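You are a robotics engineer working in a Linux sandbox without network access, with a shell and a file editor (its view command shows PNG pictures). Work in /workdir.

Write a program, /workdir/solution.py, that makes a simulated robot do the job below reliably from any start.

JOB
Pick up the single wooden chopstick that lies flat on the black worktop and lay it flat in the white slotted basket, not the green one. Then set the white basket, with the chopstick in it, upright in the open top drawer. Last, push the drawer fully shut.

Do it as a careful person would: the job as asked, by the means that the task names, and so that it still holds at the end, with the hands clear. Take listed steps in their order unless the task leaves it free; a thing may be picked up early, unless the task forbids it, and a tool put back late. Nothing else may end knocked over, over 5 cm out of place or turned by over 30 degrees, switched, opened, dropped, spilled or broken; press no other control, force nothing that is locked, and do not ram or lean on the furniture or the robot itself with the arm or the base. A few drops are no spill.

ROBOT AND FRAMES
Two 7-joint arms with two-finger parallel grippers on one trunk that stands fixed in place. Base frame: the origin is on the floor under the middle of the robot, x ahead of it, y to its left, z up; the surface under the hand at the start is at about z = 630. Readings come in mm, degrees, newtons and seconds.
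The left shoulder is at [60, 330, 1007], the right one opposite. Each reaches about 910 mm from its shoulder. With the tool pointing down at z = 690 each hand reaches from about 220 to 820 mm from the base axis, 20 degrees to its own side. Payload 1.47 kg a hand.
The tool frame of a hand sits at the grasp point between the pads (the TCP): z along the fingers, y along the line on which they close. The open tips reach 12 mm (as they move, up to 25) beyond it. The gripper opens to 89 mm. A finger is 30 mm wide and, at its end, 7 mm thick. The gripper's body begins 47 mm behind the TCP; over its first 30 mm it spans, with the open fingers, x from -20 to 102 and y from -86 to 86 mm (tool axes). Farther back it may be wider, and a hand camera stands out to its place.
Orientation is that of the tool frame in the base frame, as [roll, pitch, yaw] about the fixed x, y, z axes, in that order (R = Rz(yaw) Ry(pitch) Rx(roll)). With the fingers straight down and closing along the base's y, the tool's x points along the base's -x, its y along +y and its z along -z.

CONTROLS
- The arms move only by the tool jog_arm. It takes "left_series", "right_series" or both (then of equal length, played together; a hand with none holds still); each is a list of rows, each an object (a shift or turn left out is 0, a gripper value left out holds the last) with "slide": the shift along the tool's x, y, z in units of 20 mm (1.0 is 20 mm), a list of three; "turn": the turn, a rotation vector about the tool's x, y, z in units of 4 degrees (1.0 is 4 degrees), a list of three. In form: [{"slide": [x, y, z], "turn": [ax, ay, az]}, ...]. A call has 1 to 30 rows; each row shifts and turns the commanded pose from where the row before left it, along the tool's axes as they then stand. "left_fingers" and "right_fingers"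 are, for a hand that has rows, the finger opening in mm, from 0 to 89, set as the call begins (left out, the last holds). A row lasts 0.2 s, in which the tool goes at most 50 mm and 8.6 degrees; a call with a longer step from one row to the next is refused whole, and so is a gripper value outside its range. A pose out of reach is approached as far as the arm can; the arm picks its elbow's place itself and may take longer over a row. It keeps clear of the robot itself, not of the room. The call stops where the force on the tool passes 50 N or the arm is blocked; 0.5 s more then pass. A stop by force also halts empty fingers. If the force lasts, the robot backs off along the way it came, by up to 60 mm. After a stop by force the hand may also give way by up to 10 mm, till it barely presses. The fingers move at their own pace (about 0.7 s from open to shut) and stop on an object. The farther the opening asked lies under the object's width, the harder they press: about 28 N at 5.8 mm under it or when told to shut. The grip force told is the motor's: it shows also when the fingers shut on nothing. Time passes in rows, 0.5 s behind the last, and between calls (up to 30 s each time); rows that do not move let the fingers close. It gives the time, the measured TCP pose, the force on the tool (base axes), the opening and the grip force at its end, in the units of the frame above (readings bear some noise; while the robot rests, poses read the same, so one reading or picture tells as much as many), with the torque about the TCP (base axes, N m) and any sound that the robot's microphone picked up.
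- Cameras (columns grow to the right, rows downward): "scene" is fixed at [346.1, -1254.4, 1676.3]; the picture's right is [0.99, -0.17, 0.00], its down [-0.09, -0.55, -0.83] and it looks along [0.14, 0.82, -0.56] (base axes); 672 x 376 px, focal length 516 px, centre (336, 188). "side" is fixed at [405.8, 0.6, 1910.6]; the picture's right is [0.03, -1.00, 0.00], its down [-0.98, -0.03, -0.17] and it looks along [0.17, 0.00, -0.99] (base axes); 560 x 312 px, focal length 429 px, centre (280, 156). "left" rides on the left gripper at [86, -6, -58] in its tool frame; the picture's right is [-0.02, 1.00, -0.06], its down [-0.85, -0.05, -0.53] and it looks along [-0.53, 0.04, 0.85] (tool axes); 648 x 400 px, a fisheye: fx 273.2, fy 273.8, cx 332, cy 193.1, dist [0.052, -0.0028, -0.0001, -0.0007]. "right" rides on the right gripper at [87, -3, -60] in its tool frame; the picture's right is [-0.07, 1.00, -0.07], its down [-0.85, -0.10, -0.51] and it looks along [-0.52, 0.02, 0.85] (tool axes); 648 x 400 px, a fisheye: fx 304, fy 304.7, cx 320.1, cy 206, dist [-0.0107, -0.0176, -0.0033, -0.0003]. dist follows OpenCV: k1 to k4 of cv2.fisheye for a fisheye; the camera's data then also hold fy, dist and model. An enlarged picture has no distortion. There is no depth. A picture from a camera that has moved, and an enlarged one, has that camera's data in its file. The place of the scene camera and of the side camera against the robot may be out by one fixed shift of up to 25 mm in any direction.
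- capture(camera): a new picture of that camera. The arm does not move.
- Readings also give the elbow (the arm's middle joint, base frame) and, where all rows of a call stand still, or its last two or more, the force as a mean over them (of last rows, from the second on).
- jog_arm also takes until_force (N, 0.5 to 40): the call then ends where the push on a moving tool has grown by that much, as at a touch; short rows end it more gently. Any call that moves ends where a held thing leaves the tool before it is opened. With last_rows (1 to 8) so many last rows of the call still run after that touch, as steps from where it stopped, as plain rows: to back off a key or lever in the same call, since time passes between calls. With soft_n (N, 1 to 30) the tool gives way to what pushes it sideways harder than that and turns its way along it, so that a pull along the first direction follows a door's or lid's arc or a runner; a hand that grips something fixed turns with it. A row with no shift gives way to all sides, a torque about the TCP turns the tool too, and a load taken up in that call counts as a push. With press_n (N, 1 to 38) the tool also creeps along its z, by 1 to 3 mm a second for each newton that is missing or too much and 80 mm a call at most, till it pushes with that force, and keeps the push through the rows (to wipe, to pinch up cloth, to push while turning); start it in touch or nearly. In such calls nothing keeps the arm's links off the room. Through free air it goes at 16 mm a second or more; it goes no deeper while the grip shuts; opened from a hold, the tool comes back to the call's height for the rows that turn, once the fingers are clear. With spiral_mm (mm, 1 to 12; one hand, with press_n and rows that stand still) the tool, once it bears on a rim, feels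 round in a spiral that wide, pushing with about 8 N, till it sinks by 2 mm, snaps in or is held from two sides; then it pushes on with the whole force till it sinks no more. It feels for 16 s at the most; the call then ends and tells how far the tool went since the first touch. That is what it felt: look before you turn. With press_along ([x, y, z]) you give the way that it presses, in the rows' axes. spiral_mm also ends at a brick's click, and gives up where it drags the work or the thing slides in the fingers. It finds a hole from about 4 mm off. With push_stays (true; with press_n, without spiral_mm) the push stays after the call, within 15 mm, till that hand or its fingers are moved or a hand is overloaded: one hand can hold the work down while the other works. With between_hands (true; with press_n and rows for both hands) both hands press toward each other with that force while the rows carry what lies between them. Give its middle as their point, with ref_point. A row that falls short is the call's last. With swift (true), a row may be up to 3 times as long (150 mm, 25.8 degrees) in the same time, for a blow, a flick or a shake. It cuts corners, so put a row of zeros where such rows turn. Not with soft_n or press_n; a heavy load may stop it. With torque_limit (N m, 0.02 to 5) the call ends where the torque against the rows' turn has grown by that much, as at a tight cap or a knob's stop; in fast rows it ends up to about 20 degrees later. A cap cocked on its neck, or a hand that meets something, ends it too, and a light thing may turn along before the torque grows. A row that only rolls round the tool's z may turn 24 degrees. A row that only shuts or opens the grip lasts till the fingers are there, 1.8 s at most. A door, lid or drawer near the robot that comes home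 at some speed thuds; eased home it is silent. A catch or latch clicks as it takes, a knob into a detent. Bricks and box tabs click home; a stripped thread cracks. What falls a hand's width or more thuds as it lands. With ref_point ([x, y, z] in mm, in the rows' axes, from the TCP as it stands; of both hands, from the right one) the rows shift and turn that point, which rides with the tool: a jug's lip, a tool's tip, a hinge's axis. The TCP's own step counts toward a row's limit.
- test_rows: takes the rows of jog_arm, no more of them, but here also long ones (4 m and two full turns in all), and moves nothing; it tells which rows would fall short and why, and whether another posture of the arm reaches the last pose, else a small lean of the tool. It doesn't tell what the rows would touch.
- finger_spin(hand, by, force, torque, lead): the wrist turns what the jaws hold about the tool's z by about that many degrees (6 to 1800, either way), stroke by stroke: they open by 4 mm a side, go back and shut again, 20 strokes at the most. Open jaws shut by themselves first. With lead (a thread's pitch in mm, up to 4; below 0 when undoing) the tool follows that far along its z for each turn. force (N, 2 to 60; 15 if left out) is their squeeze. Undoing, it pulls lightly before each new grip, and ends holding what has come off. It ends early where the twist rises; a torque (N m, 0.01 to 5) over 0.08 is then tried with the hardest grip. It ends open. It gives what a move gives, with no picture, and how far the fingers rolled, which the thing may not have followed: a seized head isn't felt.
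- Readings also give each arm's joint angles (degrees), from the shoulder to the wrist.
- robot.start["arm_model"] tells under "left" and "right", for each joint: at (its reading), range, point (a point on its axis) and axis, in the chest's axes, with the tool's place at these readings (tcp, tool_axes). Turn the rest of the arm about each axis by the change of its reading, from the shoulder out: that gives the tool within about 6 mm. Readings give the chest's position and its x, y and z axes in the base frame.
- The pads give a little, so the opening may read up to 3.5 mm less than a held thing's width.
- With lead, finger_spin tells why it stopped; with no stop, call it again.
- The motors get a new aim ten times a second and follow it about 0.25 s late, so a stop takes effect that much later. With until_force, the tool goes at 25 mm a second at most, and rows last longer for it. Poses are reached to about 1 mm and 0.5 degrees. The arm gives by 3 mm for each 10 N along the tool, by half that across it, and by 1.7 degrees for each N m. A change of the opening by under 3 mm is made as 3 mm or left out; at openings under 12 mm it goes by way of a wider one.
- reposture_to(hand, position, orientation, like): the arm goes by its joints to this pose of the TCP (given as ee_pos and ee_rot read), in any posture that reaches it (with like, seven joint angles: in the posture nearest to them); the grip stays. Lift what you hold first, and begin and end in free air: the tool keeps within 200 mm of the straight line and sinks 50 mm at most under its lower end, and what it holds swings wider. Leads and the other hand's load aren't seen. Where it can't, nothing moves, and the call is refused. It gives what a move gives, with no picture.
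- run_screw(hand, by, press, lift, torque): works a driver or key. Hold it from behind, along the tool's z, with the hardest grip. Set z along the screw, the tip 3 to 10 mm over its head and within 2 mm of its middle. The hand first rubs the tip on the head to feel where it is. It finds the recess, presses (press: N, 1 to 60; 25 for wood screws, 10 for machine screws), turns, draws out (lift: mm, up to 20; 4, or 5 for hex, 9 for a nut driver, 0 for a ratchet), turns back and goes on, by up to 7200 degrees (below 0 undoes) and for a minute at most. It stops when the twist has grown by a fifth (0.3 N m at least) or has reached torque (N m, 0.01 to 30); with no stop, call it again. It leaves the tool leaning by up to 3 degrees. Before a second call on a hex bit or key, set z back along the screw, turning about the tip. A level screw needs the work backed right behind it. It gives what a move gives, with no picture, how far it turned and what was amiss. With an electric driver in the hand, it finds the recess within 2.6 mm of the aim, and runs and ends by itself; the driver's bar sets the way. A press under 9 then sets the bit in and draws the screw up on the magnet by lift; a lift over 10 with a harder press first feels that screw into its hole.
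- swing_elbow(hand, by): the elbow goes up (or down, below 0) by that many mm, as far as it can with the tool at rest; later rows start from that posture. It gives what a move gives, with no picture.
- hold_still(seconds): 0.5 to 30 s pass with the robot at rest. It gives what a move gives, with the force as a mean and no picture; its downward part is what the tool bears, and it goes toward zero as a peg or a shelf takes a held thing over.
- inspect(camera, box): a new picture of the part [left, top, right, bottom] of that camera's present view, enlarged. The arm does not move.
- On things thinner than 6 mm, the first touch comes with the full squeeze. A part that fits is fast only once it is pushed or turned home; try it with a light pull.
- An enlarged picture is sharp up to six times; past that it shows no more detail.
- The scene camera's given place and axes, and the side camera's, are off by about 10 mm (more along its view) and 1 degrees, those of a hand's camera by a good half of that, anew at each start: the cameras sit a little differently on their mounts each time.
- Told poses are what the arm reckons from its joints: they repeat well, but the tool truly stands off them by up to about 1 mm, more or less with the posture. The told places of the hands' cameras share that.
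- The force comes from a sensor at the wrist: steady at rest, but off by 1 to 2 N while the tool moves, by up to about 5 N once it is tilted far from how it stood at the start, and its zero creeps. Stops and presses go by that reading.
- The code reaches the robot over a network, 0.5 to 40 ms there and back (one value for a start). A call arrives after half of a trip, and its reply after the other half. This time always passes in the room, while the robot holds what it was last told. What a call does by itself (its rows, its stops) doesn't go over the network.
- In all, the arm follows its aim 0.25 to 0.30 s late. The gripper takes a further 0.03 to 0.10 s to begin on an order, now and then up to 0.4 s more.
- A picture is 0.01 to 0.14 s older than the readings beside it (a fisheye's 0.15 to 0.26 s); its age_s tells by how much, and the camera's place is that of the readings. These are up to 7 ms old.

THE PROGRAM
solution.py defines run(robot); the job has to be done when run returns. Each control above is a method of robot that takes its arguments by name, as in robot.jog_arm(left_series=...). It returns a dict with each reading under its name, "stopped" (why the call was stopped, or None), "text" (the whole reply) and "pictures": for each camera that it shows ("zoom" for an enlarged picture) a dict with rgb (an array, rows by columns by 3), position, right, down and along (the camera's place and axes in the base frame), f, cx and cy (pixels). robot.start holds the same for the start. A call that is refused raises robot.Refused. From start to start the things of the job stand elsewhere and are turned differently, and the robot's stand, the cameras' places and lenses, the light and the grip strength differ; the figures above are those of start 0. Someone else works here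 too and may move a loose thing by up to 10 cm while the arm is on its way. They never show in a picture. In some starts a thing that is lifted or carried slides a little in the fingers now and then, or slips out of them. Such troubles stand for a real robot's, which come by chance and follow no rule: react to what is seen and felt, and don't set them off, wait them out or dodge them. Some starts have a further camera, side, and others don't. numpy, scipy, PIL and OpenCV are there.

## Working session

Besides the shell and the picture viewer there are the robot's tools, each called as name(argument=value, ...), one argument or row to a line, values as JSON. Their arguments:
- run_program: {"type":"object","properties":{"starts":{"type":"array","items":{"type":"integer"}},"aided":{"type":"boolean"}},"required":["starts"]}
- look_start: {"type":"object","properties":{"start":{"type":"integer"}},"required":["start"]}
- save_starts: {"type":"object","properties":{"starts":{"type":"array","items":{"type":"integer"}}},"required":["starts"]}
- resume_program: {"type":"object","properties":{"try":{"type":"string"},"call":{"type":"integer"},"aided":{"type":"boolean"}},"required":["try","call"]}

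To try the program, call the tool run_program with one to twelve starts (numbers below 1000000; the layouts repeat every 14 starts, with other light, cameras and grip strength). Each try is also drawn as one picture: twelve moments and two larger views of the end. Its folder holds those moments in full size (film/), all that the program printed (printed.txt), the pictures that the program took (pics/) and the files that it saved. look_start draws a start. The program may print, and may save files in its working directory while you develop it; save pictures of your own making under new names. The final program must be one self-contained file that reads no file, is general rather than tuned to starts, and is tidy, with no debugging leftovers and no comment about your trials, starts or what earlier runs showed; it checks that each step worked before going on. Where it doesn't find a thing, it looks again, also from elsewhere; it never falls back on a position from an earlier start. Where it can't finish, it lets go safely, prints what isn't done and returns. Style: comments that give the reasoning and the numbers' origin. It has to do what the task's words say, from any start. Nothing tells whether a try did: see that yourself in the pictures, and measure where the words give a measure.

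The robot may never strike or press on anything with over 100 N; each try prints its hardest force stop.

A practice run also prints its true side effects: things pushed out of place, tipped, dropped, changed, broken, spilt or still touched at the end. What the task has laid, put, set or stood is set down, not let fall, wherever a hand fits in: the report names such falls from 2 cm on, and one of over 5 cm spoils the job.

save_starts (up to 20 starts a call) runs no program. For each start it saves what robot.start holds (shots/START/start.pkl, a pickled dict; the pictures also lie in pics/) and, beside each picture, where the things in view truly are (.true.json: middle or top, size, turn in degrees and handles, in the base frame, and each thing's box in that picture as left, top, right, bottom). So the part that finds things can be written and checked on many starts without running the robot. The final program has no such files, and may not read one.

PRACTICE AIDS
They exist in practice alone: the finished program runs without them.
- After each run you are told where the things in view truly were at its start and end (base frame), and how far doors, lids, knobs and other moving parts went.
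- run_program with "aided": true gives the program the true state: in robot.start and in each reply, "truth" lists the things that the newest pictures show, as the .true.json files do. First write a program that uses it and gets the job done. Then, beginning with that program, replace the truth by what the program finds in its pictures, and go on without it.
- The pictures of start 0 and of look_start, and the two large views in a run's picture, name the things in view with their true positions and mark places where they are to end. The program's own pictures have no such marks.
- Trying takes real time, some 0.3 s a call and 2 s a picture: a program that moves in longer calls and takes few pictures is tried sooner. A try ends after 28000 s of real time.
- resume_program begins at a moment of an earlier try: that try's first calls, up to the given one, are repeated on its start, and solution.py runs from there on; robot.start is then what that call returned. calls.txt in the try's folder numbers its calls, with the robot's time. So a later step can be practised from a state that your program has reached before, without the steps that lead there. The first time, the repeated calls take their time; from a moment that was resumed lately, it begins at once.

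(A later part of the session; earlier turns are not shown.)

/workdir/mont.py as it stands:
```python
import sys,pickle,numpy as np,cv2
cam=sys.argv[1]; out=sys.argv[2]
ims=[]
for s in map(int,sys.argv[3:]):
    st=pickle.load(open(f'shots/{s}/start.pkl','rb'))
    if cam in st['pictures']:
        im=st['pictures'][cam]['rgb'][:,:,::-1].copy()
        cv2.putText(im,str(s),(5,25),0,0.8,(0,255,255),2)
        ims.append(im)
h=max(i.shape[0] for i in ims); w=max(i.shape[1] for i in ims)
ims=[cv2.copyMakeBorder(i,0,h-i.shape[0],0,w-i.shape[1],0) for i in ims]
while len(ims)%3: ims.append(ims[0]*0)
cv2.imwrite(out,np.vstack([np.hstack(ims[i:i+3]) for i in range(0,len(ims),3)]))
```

View /workdir/viz/scene_a.png

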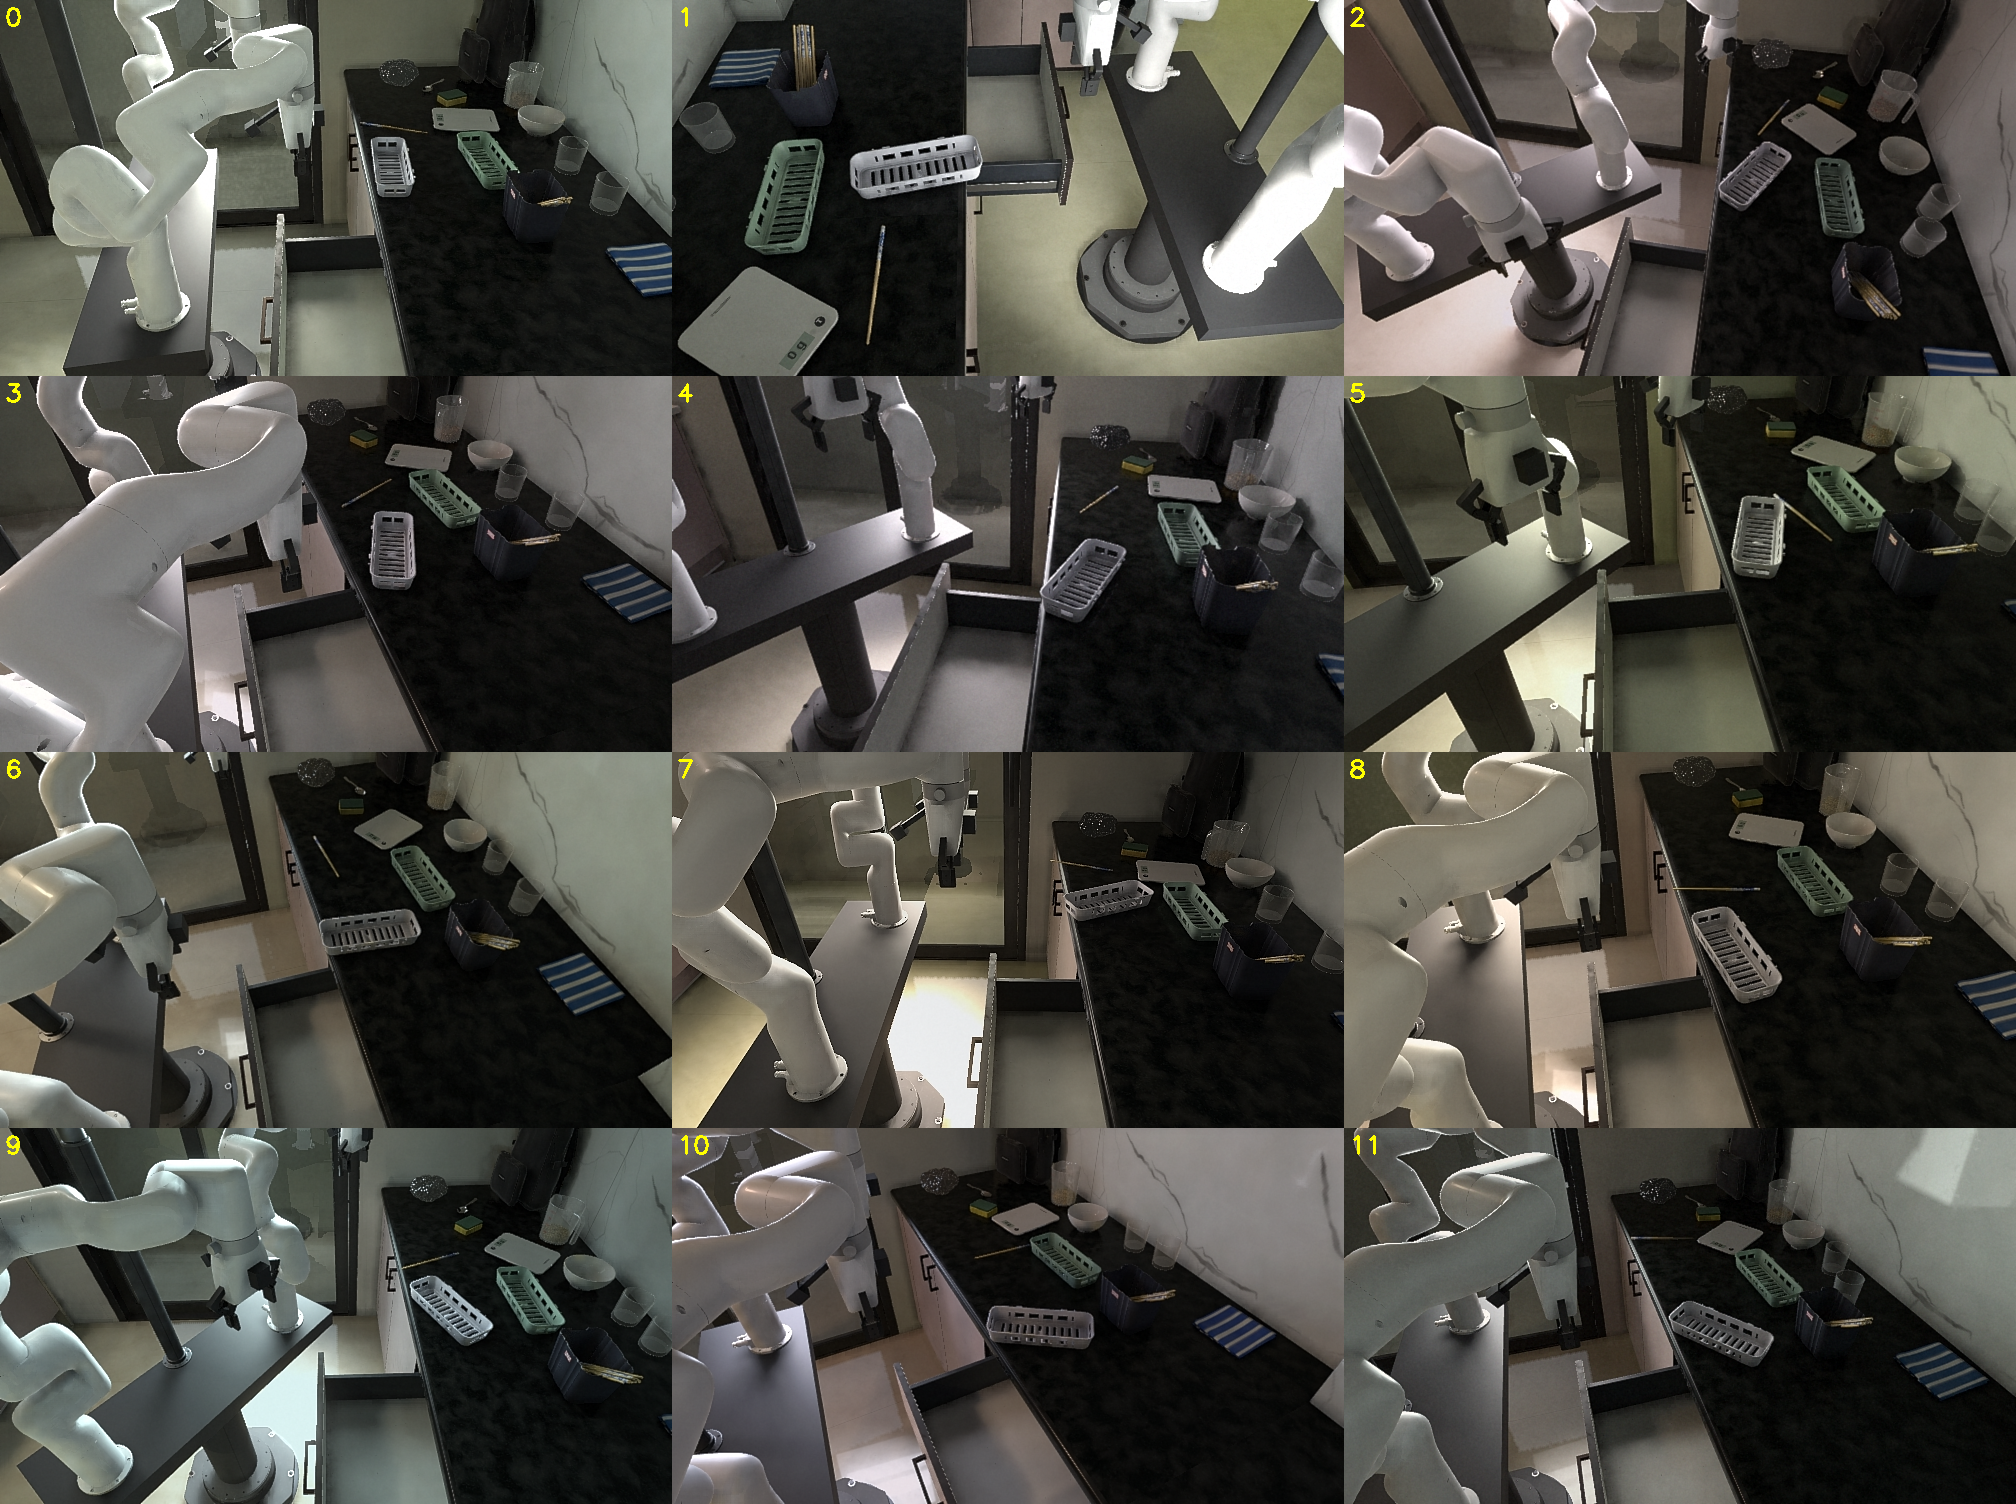

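View /workdir/viz/side_a.png

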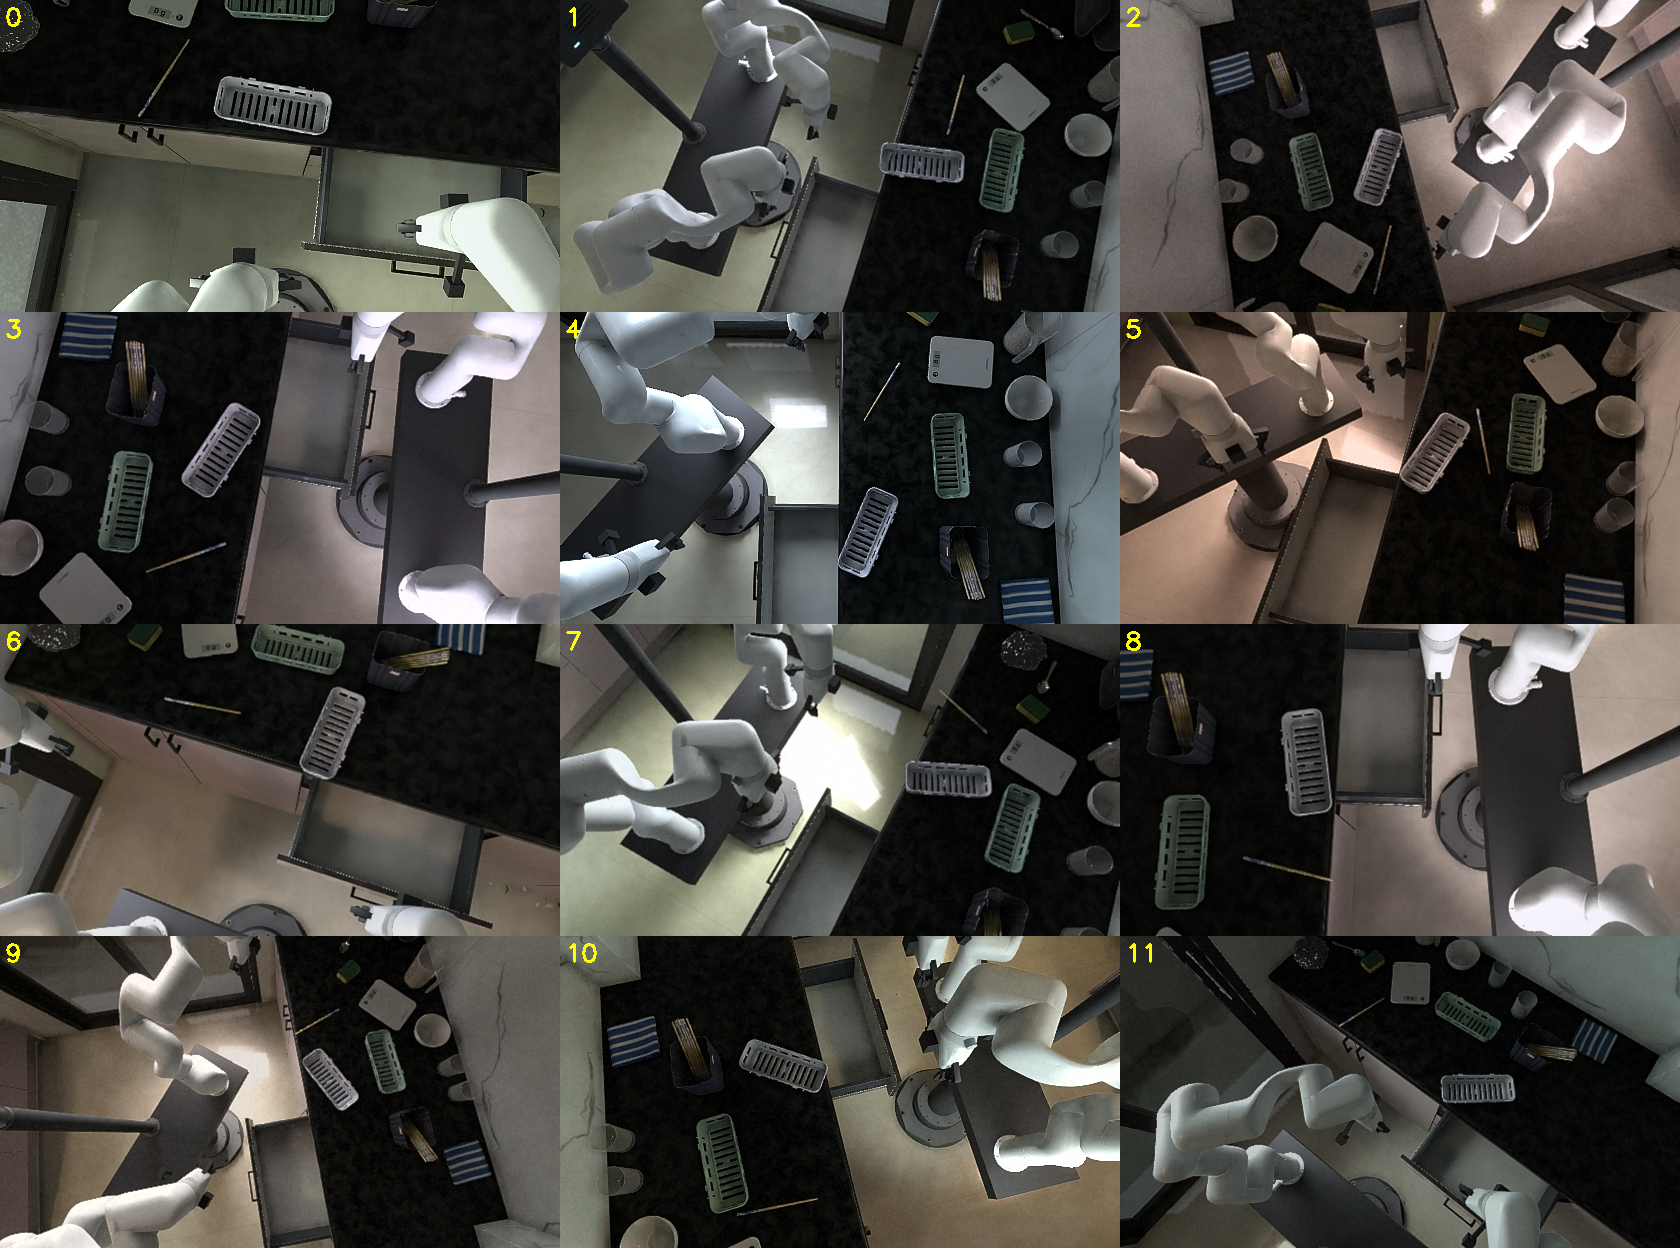

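```bash
cd /workdir; python3 mont.py left viz/left_a.png $(seq 0 11); python3 mont.py right viz/right_a.png $(seq 0 11); python3 mont.py scene viz/scene_b.png $(seq 12 19)
python3 - <<'E'
import pickle,numpy as np
np.set_printoptions(precision=3,suppress=True,linewidth=200)
for s in range(20):
    st=pickle.load(open(f'shots/{s}/start.pkl','rb'))
    print(s, st['left_joint angles'], st['right_joint angles'])
    for c,p in st['pictures'].items(): print('   ',c,p['rgb'].shape,p['position'],p['along'],p['f'],p['cx'],p['cy'],p.get('dist'),p.get('model'))
E
```

```text
0 [35.0, -16.0, 10.5, 102.5, 2.9, 93.2, -134.8] [84.3, -47.7, -47.3, 115.1, -33.6, 99.7, -138.1]
    scene (376, 672, 3) [  346.1 -1254.4  1676.3] [ 0.14   0.818 -0.558] 516.5 336.0 188.0 None None
    right (400, 648, 3) [ 320.4 -291.5 1165.5] [ 0.52   0.023 -0.854] 304.0 320.1 206.0 [-0.011 -0.018 -0.003 -0.   ] fisheye
    left (400, 648, 3) [ 230.1   38.5 1210.4] [ 0.526  0.041 -0.849] 273.2 332.0 193.1 [ 0.052 -0.003 -0.    -0.001] fisheye
    side (312, 560, 3) [ 405.8    0.6 1910.6] [ 0.172  0.004 -0.985] 428.6 280.0 156.0 None None
1 [45.8, -12.3, -6.4, 111.2, -1.5, 81.1, -140.2] [67.1, -28.8, -25.8, 106.4, -12.1, 99.6, -138.0]
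    scene (376, 672, 3) [ 596.9  747.2 1627.7] [-0.048 -0.617 -0.786] 438.7 336.0 188.0 None None
    right (400, 648, 3) [ 265.6 -174.5 1233. ] [ 0.556  0.055 -0.829] 285.2 322.5 208.2 [ 0.023 -0.003 -0.004 -0.001] fisheye
    left (400, 648, 3) [ 295.4   75.1 1138.6] [ 0.56   0.024 -0.828] 287.4 328.6 193.8 [ 0.023 -0.008 -0.001 -0.001] fisheye
    side (312, 560, 3) [ 565.3 -351.9 2276.7] [-0.077  0.26  -0.963] 428.6 280.0 156.0 None None
2 [-82.1, -15.4, -5.9, 116.7, -1.6, 78.7, 92.6] [29.8, 9.7, 11.2, 83.3, -1.9, 87.1, -139.1]
    scene (376, 672, 3) [ 916.3   48.5 1764.6] [-0.537  0.312 -0.783] 379.1 336.0 188.0 None None
    right (400, 648, 3) [ 377.4    7.9 1159.8] [ 0.533 -0.006 -0.846] 271.2 308.4 196.3 [ 0.076 -0.014 -0.002 -0.001] fisheye
    left (400, 648, 3) [ -28.1  724.8 1127.8] [ 0.441  0.036 -0.897] 280.1 312.7 198.6 [ 0.036 -0.008  0.    -0.001] fisheye
    side (312, 560, 3) [ 212.8  766.3 1937.4] [ 0.112 -0.155 -0.982] 285.5 280.0 156.0 None None
3 [-47.7, -14.2, 10.8, 104.8, 2.6, 89.1, 142.7] [85.9, -48.2, -44.3, 118.5, -31.8, 98.6, -132.4]
    scene (376, 672, 3) [ 309.6 -801.5 1557.2] [ 0.242  0.733 -0.636] 417.1 336.0 188.0 None None
    right (400, 648, 3) [ 296.7 -256.8 1158.7] [ 0.547 -0.031 -0.836] 306.4 324.0 193.0 [ 0.016 -0.021 -0.    -0.   ] fisheye
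    left (400, 648, 3) [ 303.8  564.1 1186.4] [ 0.503  0.067 -0.862] 307.8 324.9 199.8 [ 0.004 -0.006  0.002  0.001] fisheye
    side (312, 560, 3) [ 515.8  157.3 1961.2] [ 0.018 -0.147 -0.989] 369.1 280.0 156.0 None None
4 [-70.6, -15.0, -0.2, 112.9, -0.1, 82.2, 109.1] [51.0, -1.1, 4.3, 83.8, 0.1, 97.2, -124.7]
    scene (376, 672, 3) [1124.9 -297.4 1447.3] [-0.618  0.564 -0.548] 432.2 336.0 188.0 None None
    right (400, 648, 3) [ 225.1   45.7 1229.9] [ 0.496 -0.008 -0.868] 280.5 304.6 202.5 [ 0.034 -0.004 -0.001 -0.001] fisheye
    left (400, 648, 3) [ 103.8  711.1 1146.7] [ 0.465 -0.051 -0.884] 308.3 331.6 201.7 [ 0.016 -0.011 -0.002 -0.001] fisheye
    side (312, 560, 3) [ 521.7  393.8 1941. ] [-0.054  0.065 -0.996] 321.1 280.0 156.0 None None
5 [-59.0, -33.6, 23.1, 121.6, 12.5, 89.8, 140.5] [44.0, 4.5, 4.5, 85.9, -0.3, 89.6, -131.7]
    scene (376, 672, 3) [ 902.8 -255.3 1510.2] [-0.474  0.616 -0.63 ] 449.5 336.0 188.0 None None
    right (400, 648, 3) [ 301.    34.8 1185. ] [ 0.46   0.018 -0.888] 310.8 321.5 206.3 [ 0.007 -0.008 -0.003 -0.   ] fisheye
    left (400, 648, 3) [ 261.7  473.9 1164.7] [ 0.493  0.004 -0.87 ] 304.3 329.7 212.0 [ 0.034 -0.025  0.    -0.001] fisheye
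    side (312, 560, 3) [ 987.9  120.4 2072.1] [-0.385  0.229 -0.894] 428.6 280.0 156.0 None None
6 [-25.1, 7.5, -16.3, 94.3, 2.2, 78.5, 138.2] [67.5, -36.6, -26.3, 115.2, -15.5, 98.2, -136.3]
    scene (376, 672, 3) [ 531.6 -635.8 1712.5] [ 0.146  0.636 -0.758] 380.6 336.0 188.0 None None
    right (400, 648, 3) [ 246.1 -201.  1205.6] [ 0.585 -0.007 -0.811] 306.6 324.5 202.7 [ 0.011 -0.008 -0.001 -0.001] fisheye
    left (400, 648, 3) [ 370.6  657.9 1108.3] [ 0.446  0.014 -0.895] 307.6 330.7 199.5 [ 0.001 -0.01  -0.     0.   ] fisheye
    side (312, 560, 3) [ 329.7   30.6 1951. ] [ 0.253  0.092 -0.963] 395.9 280.0 156.0 None None
7 [71.9, -37.2, -30.2, 121.7, -17.7, 91.5, -133.4] [60.6, -22.1, -21.3, 105.7, -7.9, 95.0, -140.0]
    scene (376, 672, 3) [ 477.1 -888.6 1525.6] [-0.018  0.818 -0.575] 413.8 336.0 188.0 None None
    right (400, 648, 3) [ 280.5 -141.5 1214.7] [ 0.583 -0.041 -0.812] 305.1 323.4 202.4 [ 0.007 -0.016 -0.004 -0.001] fisheye
    left (400, 648, 3) [ 252.2  187.3 1163.5] [ 0.447 -0.026 -0.894] 305.9 304.6 193.8 [ 0.028 -0.002 -0.003 -0.001] fisheye
    side (312, 560, 3) [ 657.3 -289.3 1968.3] [-0.168  0.323 -0.931] 340.7 280.0 156.0 None None
8 [-61.3, -15.3, 25.9, 102.8, 6.4, 91.1, 144.0] [67.5, -38.9, -26.6, 118.6, -16.4, 97.0, -135.8]
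    scene (376, 672, 3) [ 319.3 -798.4 1623.4] [ 0.198  0.713 -0.672] 473.0 336.0 188.0 None None
    right (400, 648, 3) [ 238.2 -209.6 1191.7] [ 0.506  0.018 -0.862] 296.7 326.8 198.2 [-0.015  0.001 -0.003 -0.   ] fisheye
    left (400, 648, 3) [ 319.4  527.7 1198.2] [ 0.573 -0.022 -0.819] 295.0 332.0 188.0 [ 0.027 -0.019 -0.001 -0.001] fisheye
    side (312, 560, 3) [ 429.4  192.6 1975.9] [-0.009 -0.194 -0.981] 428.6 280.0 156.0 None None
9 [-84.2, -12.4, -3.9, 98.3, -0.8, 94.1, 92.0] [6.5, -7.1, 42.6, 89.6, 4.8, 95.7, -130.7]
    scene (376, 672, 3) [ 808.2 -320.5 1678.2] [-0.431  0.576 -0.694] 384.1 336.0 188.0 None None
    right (400, 648, 3) [ 229.    25.  1225.7] [ 0.531  0.026 -0.847] 295.6 317.7 203.2 [ 0.013 -0.02  -0.003  0.   ] fisheye
    left (400, 648, 3) [ -20.3  727.6 1222.8] [ 0.496 -0.028 -0.868] 287.4 311.3 205.6 [ 0.018 -0.009 -0.001  0.   ] fisheye
    side (312, 560, 3) [ 469.5  264.  1981.4] [-0.078  0.142 -0.987] 256.8 280.0 156.0 None None
10 [34.4, -8.2, 4.1, 92.6, 0.6, 95.6, -141.5] [67.5, -34.9, -26.5, 115.1, -14.9, 96.6, -136.4]
    scene (376, 672, 3) [ 331.2 -776.2 1627.6] [ 0.319  0.67  -0.671] 409.1 336.0 188.0 None None
    right (400, 648, 3) [ 255.7 -196.8 1202.9] [ 0.572 -0.041 -0.82 ] 298.3 311.6 205.6 [ 0.002 -0.02   0.    -0.001] fisheye
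    left (400, 648, 3) [ 295.2   61.3 1228.3] [ 0.499  0.043 -0.865] 292.5 310.3 202.8 [ 0.005 -0.004 -0.005 -0.   ] fisheye
    side (312, 560, 3) [ 658.6  290.5 1835.3] [-0.065 -0.267 -0.962] 309.0 280.0 156.0 None None
11 [50.2, -19.1, -12.8, 111.2, -4.2, 87.4, -141.9] [77.9, -45.9, -38.6, 113.9, -27.4, 103.3, -138.0]
    scene (376, 672, 3) [ 374.7 -865.  1593.2] [ 0.244  0.748 -0.618] 411.5 336.0 188.0 None None
    right (400, 648, 3) [ 283.1 -275.9 1197.9] [ 0.466 -0.06  -0.883] 303.6 311.9 205.0 [ 0.013 -0.003 -0.003  0.   ] fisheye
    left (400, 648, 3) [ 286.5  116.  1175.6] [ 0.543 -0.046 -0.839] 294.1 305.3 204.8 [ 0.039 -0.018 -0.004 -0.001] fisheye
    side (312, 560, 3) [ 280.8 -102.1 1984. ] [ 0.251  0.189 -0.95 ] 297.5 280.0 156.0 None None
12 [-53.7, -15.6, 17.2, 110.0, 4.6, 84.8, 142.4] [66.9, -43.4, -24.5, 114.7, -17.3, 105.4, -136.2]
    scene (376, 672, 3) [  21.6  552.5 1760.7] [ 0.475 -0.561 -0.678] 516.5 336.0 188.0 None None
    right (400, 648, 3) [ 219.9 -246.2 1227.3] [ 0.46   0.033 -0.887] 291.7 329.8 200.2 [ 0.016 -0.018  0.    -0.   ] fisheye
    left (400, 648, 3) [ 309.9  545.  1160.2] [ 0.541 -0.027 -0.84 ] 312.5 322.1 201.2 [ 0.014 -0.017 -0.003  0.   ] fisheye
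    side (312, 560, 3) [ 449.    73.1 2017.8] [ 0.102 -0.104 -0.989] 428.6 280.0 156.0 None None
13 [52.9, -24.2, -16.5, 119.7, -6.7, 83.6, -141.6] [89.5, -40.1, -48.3, 114.8, -28.9, 94.0, -133.2]
    scene (376, 672, 3) [ 288.6  695.4 1566.8] [ 0.319 -0.601 -0.733] 516.5 336.0 188.0 None None
    right (400, 648, 3) [ 322.6 -213.  1159.2] [ 0.545  0.011 -0.839] 292.2 315.0 199.5 [ 0.014 -0.012  0.    -0.001] fisheye
    left (400, 648, 3) [ 277.9  146.5 1144.1] [ 0.585  0.038 -0.81 ] 293.4 330.6 194.4 [ 0.021 -0.018 -0.005 -0.001] fisheye
    side (312, 560, 3) [ 332.3 -344.8 1847.9] [ 0.204  0.378 -0.903] 281.9 280.0 156.0 None None
14 [37.6, -12.0, 0.8, 108.7, 0.2, 83.3, -141.6] [67.2, -40.9, -25.3, 115.1, -16.7, 102.4, -136.2]
    scene (376, 672, 3) [ 567.5  695.6 1498.5] [ 0.092 -0.728 -0.679] 462.9 336.0 188.0 None None
    right (400, 648, 3) [ 227.3 -228.2 1220.7] [ 0.521  0.043 -0.852] 284.9 304.6 203.9 [ 0.04  -0.017 -0.004 -0.   ] fisheye
    left (400, 648, 3) [ 297.1   74.7 1156.6] [ 0.48   0.04  -0.876] 288.1 329.2 192.6 [ 0.029 -0.013 -0.002 -0.001] fisheye
    side (312, 560, 3) [ 638.1   23.7 1917.5] [-0.083 -0.021 -0.996] 339.4 280.0 156.0 None None
15 [44.4, -11.6, -6.1, 97.0, -1.2, 94.5, -141.7] [67.3, -40.2, -25.2, 113.8, -16.5, 103.2, -136.4]
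    scene (376, 672, 3) [ 640.6  755.  1610.5] [-0.088 -0.636 -0.767] 406.3 336.0 188.0 None None
    right (400, 648, 3) [ 235.9 -223.3 1220.3] [ 0.443  0.035 -0.896] 307.9 331.5 193.7 [-0.009 -0.026  0.002  0.001] fisheye
    left (400, 648, 3) [ 294.9   89.6 1222.7] [ 0.504 -0.047 -0.862] 290.5 317.5 199.5 [ 0.034  0.014  0.002 -0.001] fisheye
    side (312, 560, 3) [ 661.6   61.3 1948.5] [-0.18  -0.005 -0.984] 326.0 280.0 156.0 None None
16 [-84.0, -15.2, -4.1, 113.4, -1.0, 81.8, 92.1] [46.7, 8.5, 4.3, 80.8, -0.6, 90.7, -129.1]
    scene (376, 672, 3) [1000.   115.  1737.3] [-0.589  0.266 -0.763] 389.7 336.0 188.0 None None
    right (400, 648, 3) [ 295.2   67.1 1184.2] [ 0.552  0.031 -0.833] 309.6 337.3 194.9 [ 0.017 -0.009 -0.    -0.001] fisheye
    left (400, 648, 3) [ -17.8  730.3 1142.8] [ 0.474  0.055 -0.879] 292.7 336.7 204.2 [ 0.014 -0.004 -0.001  0.   ] fisheye
    side (312, 560, 3) [ 128.6  514.2 1965. ] [ 0.17   0.056 -0.984] 428.6 280.0 156.0 None None
17 [-46.8, -14.8, 10.1, 108.6, 2.6, 85.9, 142.8] [67.0, -30.3, -25.6, 107.0, -12.9, 100.7, -137.9]
    scene (376, 672, 3) [  394.6 -1199.7  1605.3] [ 0.109  0.848 -0.519] 516.5 336.0 188.0 None None
    right (400, 648, 3) [ 262.7 -184.4 1233.1] [ 0.585 -0.005 -0.811] 293.3 330.2 194.4 [-0.001 -0.003 -0.004 -0.   ] fisheye
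    left (400, 648, 3) [ 302.4  557.3 1165.1] [ 0.545  0.039 -0.838] 312.4 323.1 191.0 [ 0.003 -0.016 -0.003 -0.   ] fisheye
    side (312, 560, 3) [ 703.5  115.7 1937.6] [-0.221 -0.074 -0.973] 290.0 280.0 156.0 None None
18 [-84.7, -15.0, -2.9, 111.9, -0.8, 83.1, 92.7] [46.7, 7.7, 4.2, 84.9, -0.6, 87.4, -129.0]
    scene (376, 672, 3) [ 870.2 -447.4 1460.6] [-0.328  0.767 -0.552] 424.4 336.0 188.0 None None
    right (400, 648, 3) [ 292.1   66.5 1165.3] [ 0.505  0.002 -0.863] 295.4 322.3 191.4 [ 0.033 -0.012 -0.003 -0.   ] fisheye
    left (400, 648, 3) [ -22.2  724.7 1154.1] [ 0.485  0.066 -0.872] 305.6 337.0 197.8 [ 0.022 -0.005 -0.001  0.   ] fisheye
    side (312, 560, 3) [ 559.7  287.  1954.9] [-0.072  0.172 -0.982] 292.7 280.0 156.0 None None
19 [-54.4, -20.9, 27.0, 116.2, 9.4, 82.7, 149.9] [51.2, -1.9, 4.0, 87.1, 0.2, 94.8, -124.9]
    scene (376, 672, 3) [ 555.6 -496.4 1348.3] [-0.127  0.88  -0.458] 466.6 336.0 188.0 None None
    right (400, 648, 3) [ 226.    42.1 1222.8] [ 0.588  0.043 -0.808] 319.6 326.3 207.4 [ 0.001 -0.016 -0.004 -0.001] fisheye
    left (400, 648, 3) [ 331.   470.1 1145.4] [ 0.505  0.037 -0.862] 304.5 314.8 201.6 [-0.021 -0.011 -0.003  0.   ] fisheye
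    side (312, 560, 3) [ 756.7  273.3 1800.2] [-0.318  0.112 -0.942] 428.6 280.0 156.0 None None
```

View /workdir/viz/left_a.png

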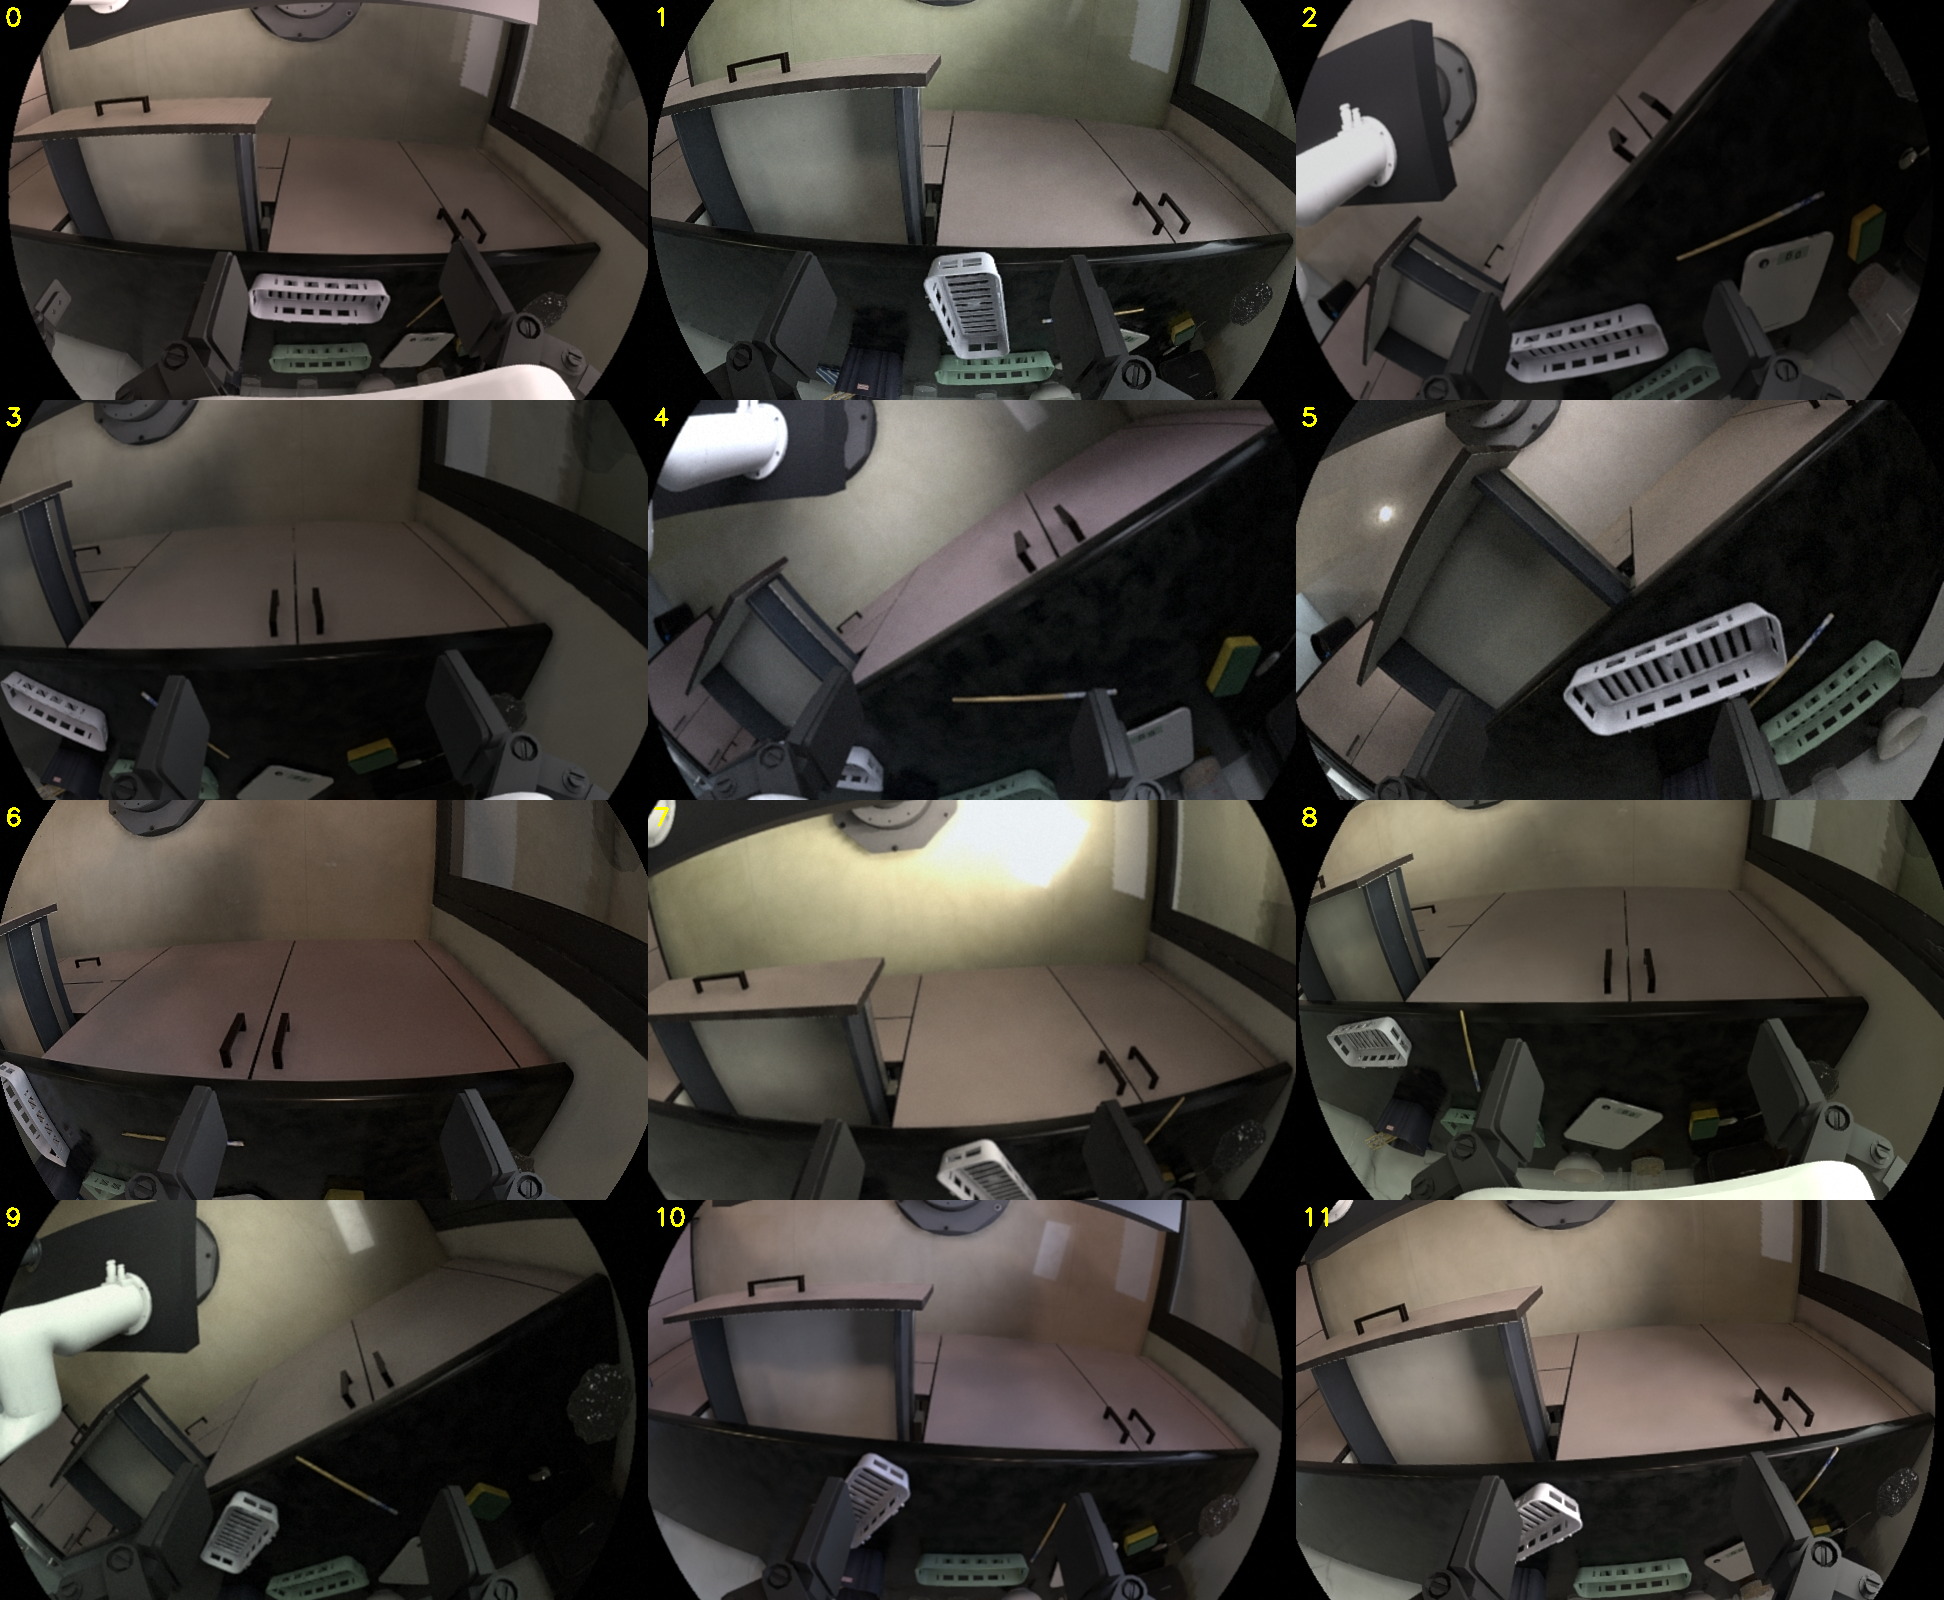

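View /workdir/viz/right_a.png

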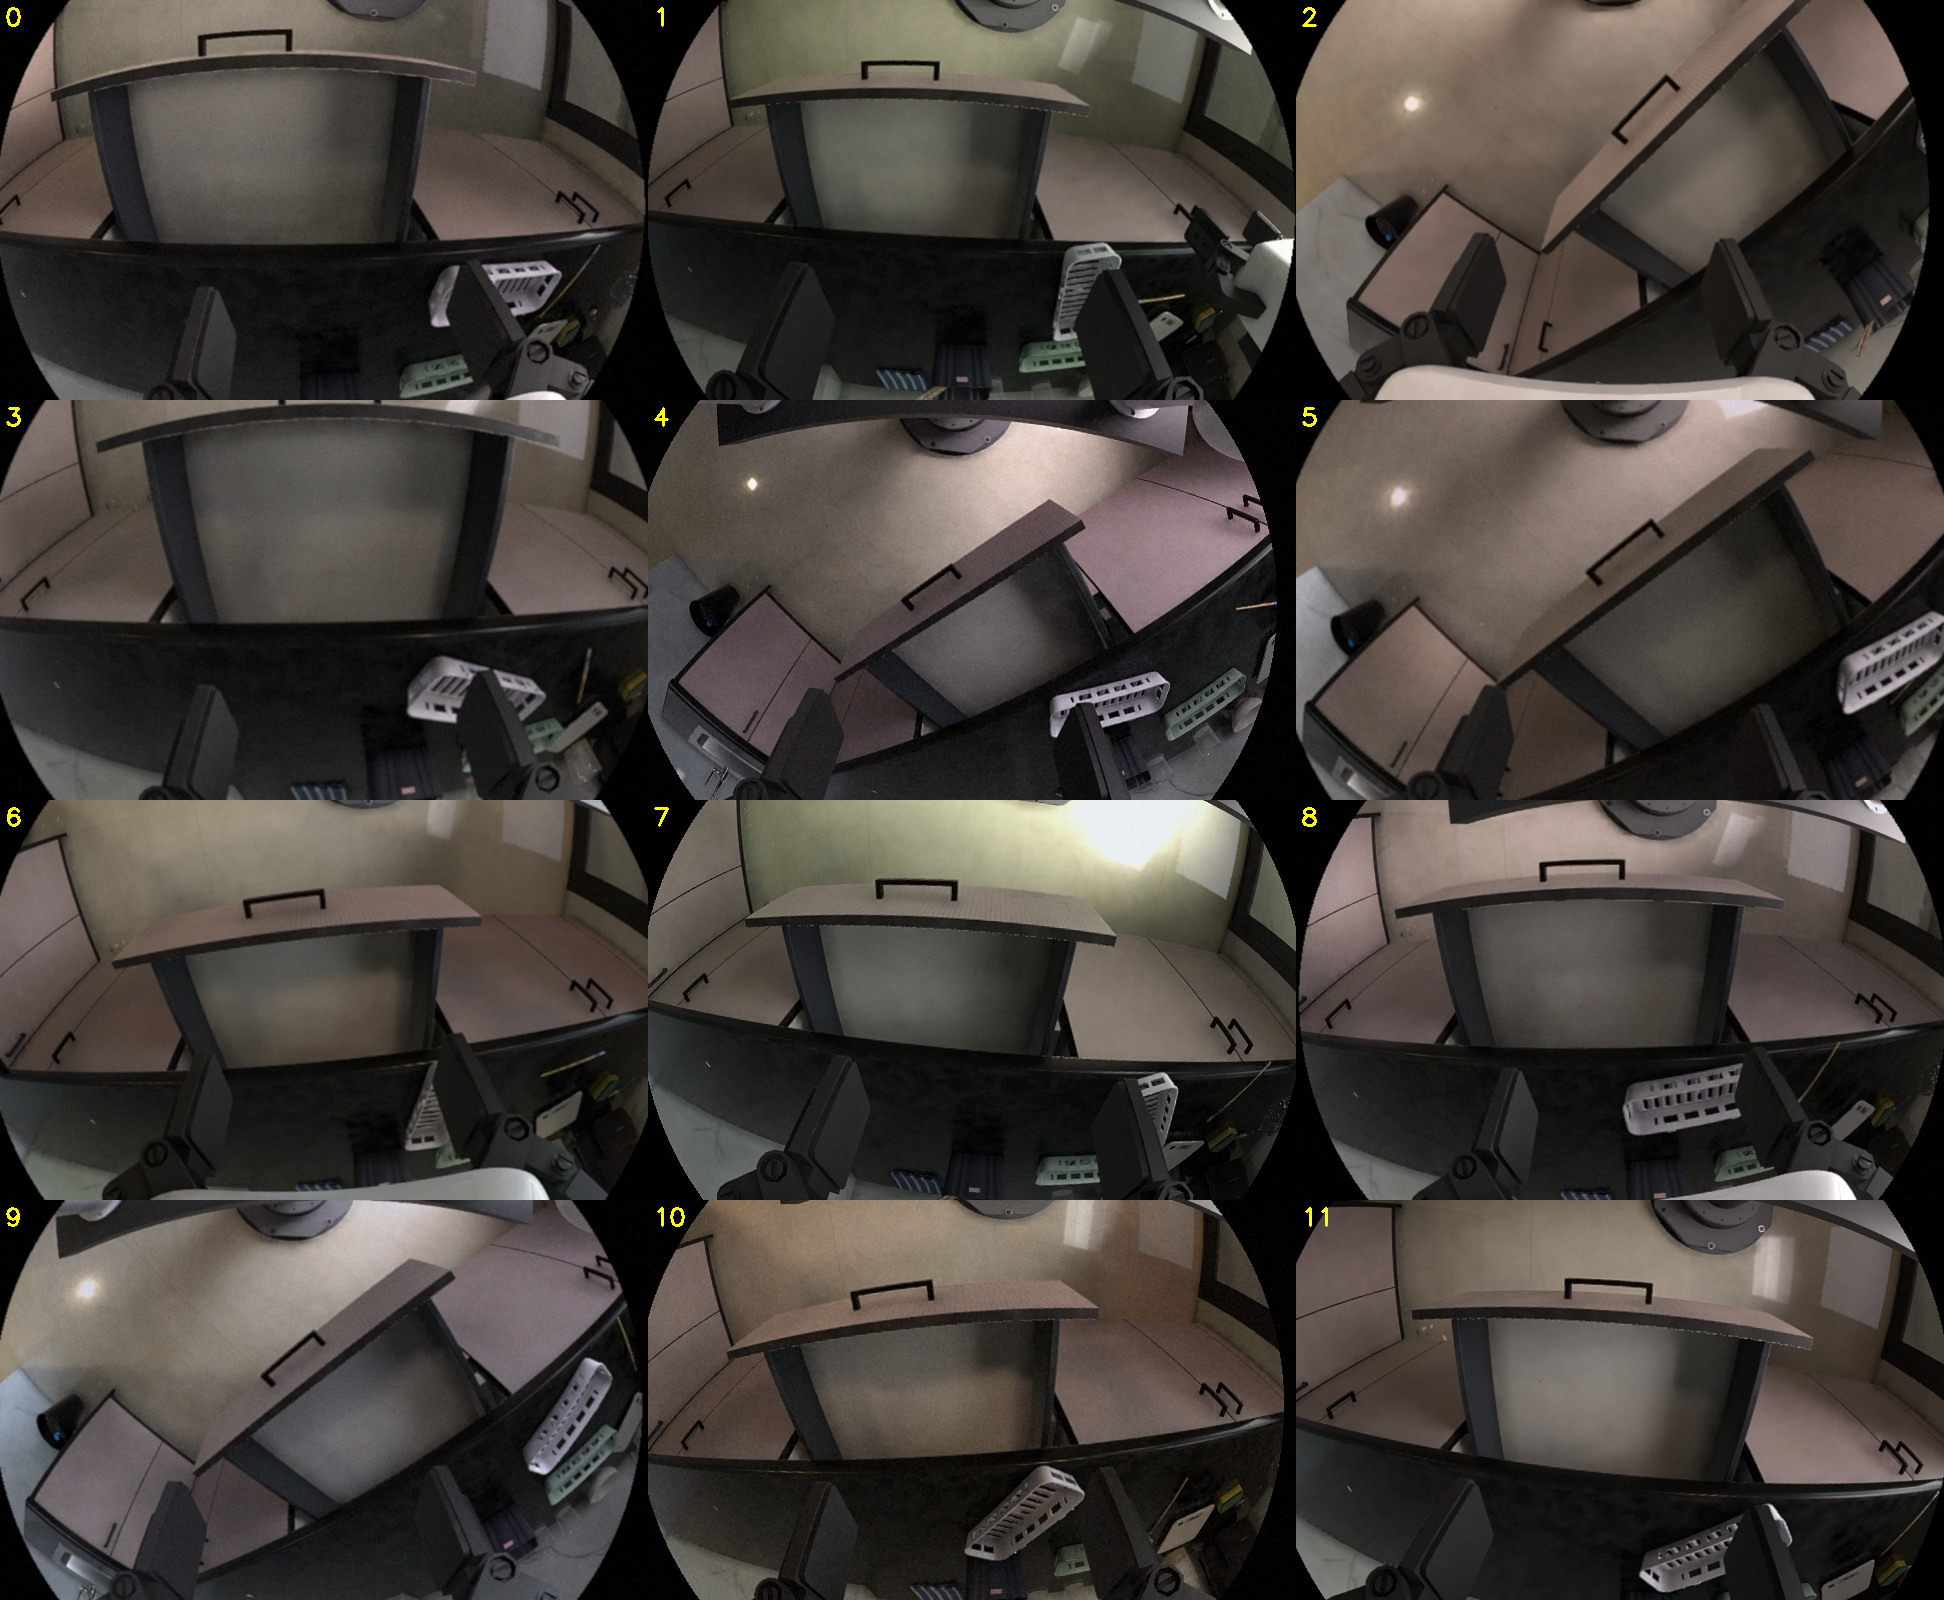

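```bash
cd /workdir; cat > solution.py <<'E'
import numpy as np, pickle, time, os
from scipy.spatial.transform import Rotation as Rot
def pose(r,h): return np.array(r[h+'_ee_pos']), Rot.from_euler('xyz',r[h+'_ee_rot'],degrees=True).as_matrix()
def rows(p0,R0,p1,R1,step=40,ang=7):
    rv=Rot.from_matrix(R0.T@R1).as_rotvec()
    n=max(1,int(np.ceil(max(np.linalg.norm(p1-p0)/step,np.degrees(np.linalg.norm(rv))/ang))))
    out=[]
    for i in range(n):
        R=R0@Rot.from_rotvec(rv*i/n).as_matrix()
        out.append({'slide':list(R.T@(p1-p0)/n/20),'turn':list(np.degrees(rv)/n/4)})
    return out
def down(yaw,tilt=0):
    return Rot.from_euler('z',yaw,degrees=True).as_matrix()@np.diag([-1.,1,-1])@Rot.from_euler('y',tilt,degrees=True).as_matrix()
def show(r):
    print({k:v for k,v in r.items() if k not in('pictures','text','truth','arm_model')}); print(r['text']); print(list(r.get('pictures',{})))
def run(robot):
    print(os.getcwd(), os.listdir('.'), [a for a in dir(robot) if not a.startswith('_')])
    r=robot.start
    print(r.get('truth'))
    S={}
    S['grip_scene']=robot.inspect(camera='scene',box=[220,30,380,200])
    show(S['grip_scene'])
    S['basket_side']=robot.inspect(camera='side',box=[205,65,345,145])
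    S['chop_side']=robot.inspect(camera='side',box=[100,35,240,125])
    S['drawer_scene']=robot.inspect(camera='scene',box=[230,200,450,376])
    p,R=pose(r,'left')
    p1=np.array([640,60,1000.]);R1=down(-9+90,15)
    t=robot.test_rows(left_series=rows(p,R,p1,R1)); show(t)
    t=robot.test_rows(left_series=[{'slide':[-40,0,0]}]); show(t)
    R1=down(-9,15); p1=np.array([700,18,1020.])
    r=robot.jog_arm(left_series=rows(p,R,p1,R1)); show(r)
    print('want',p1,Rot.from_matrix(R1).as_euler('xyz',degrees=True))
    S['over']=r
    S['cap']=robot.capture(camera='left'); show(S['cap'])
    S['z1']=robot.inspect(camera='left',box=[160,100,490,300])
    S['grip_scene2']=robot.inspect(camera='scene',box=[320,0,480,200])
    pickle.dump(S,open('probe.pkl','wb'))
E
```

```text
(no output)
```

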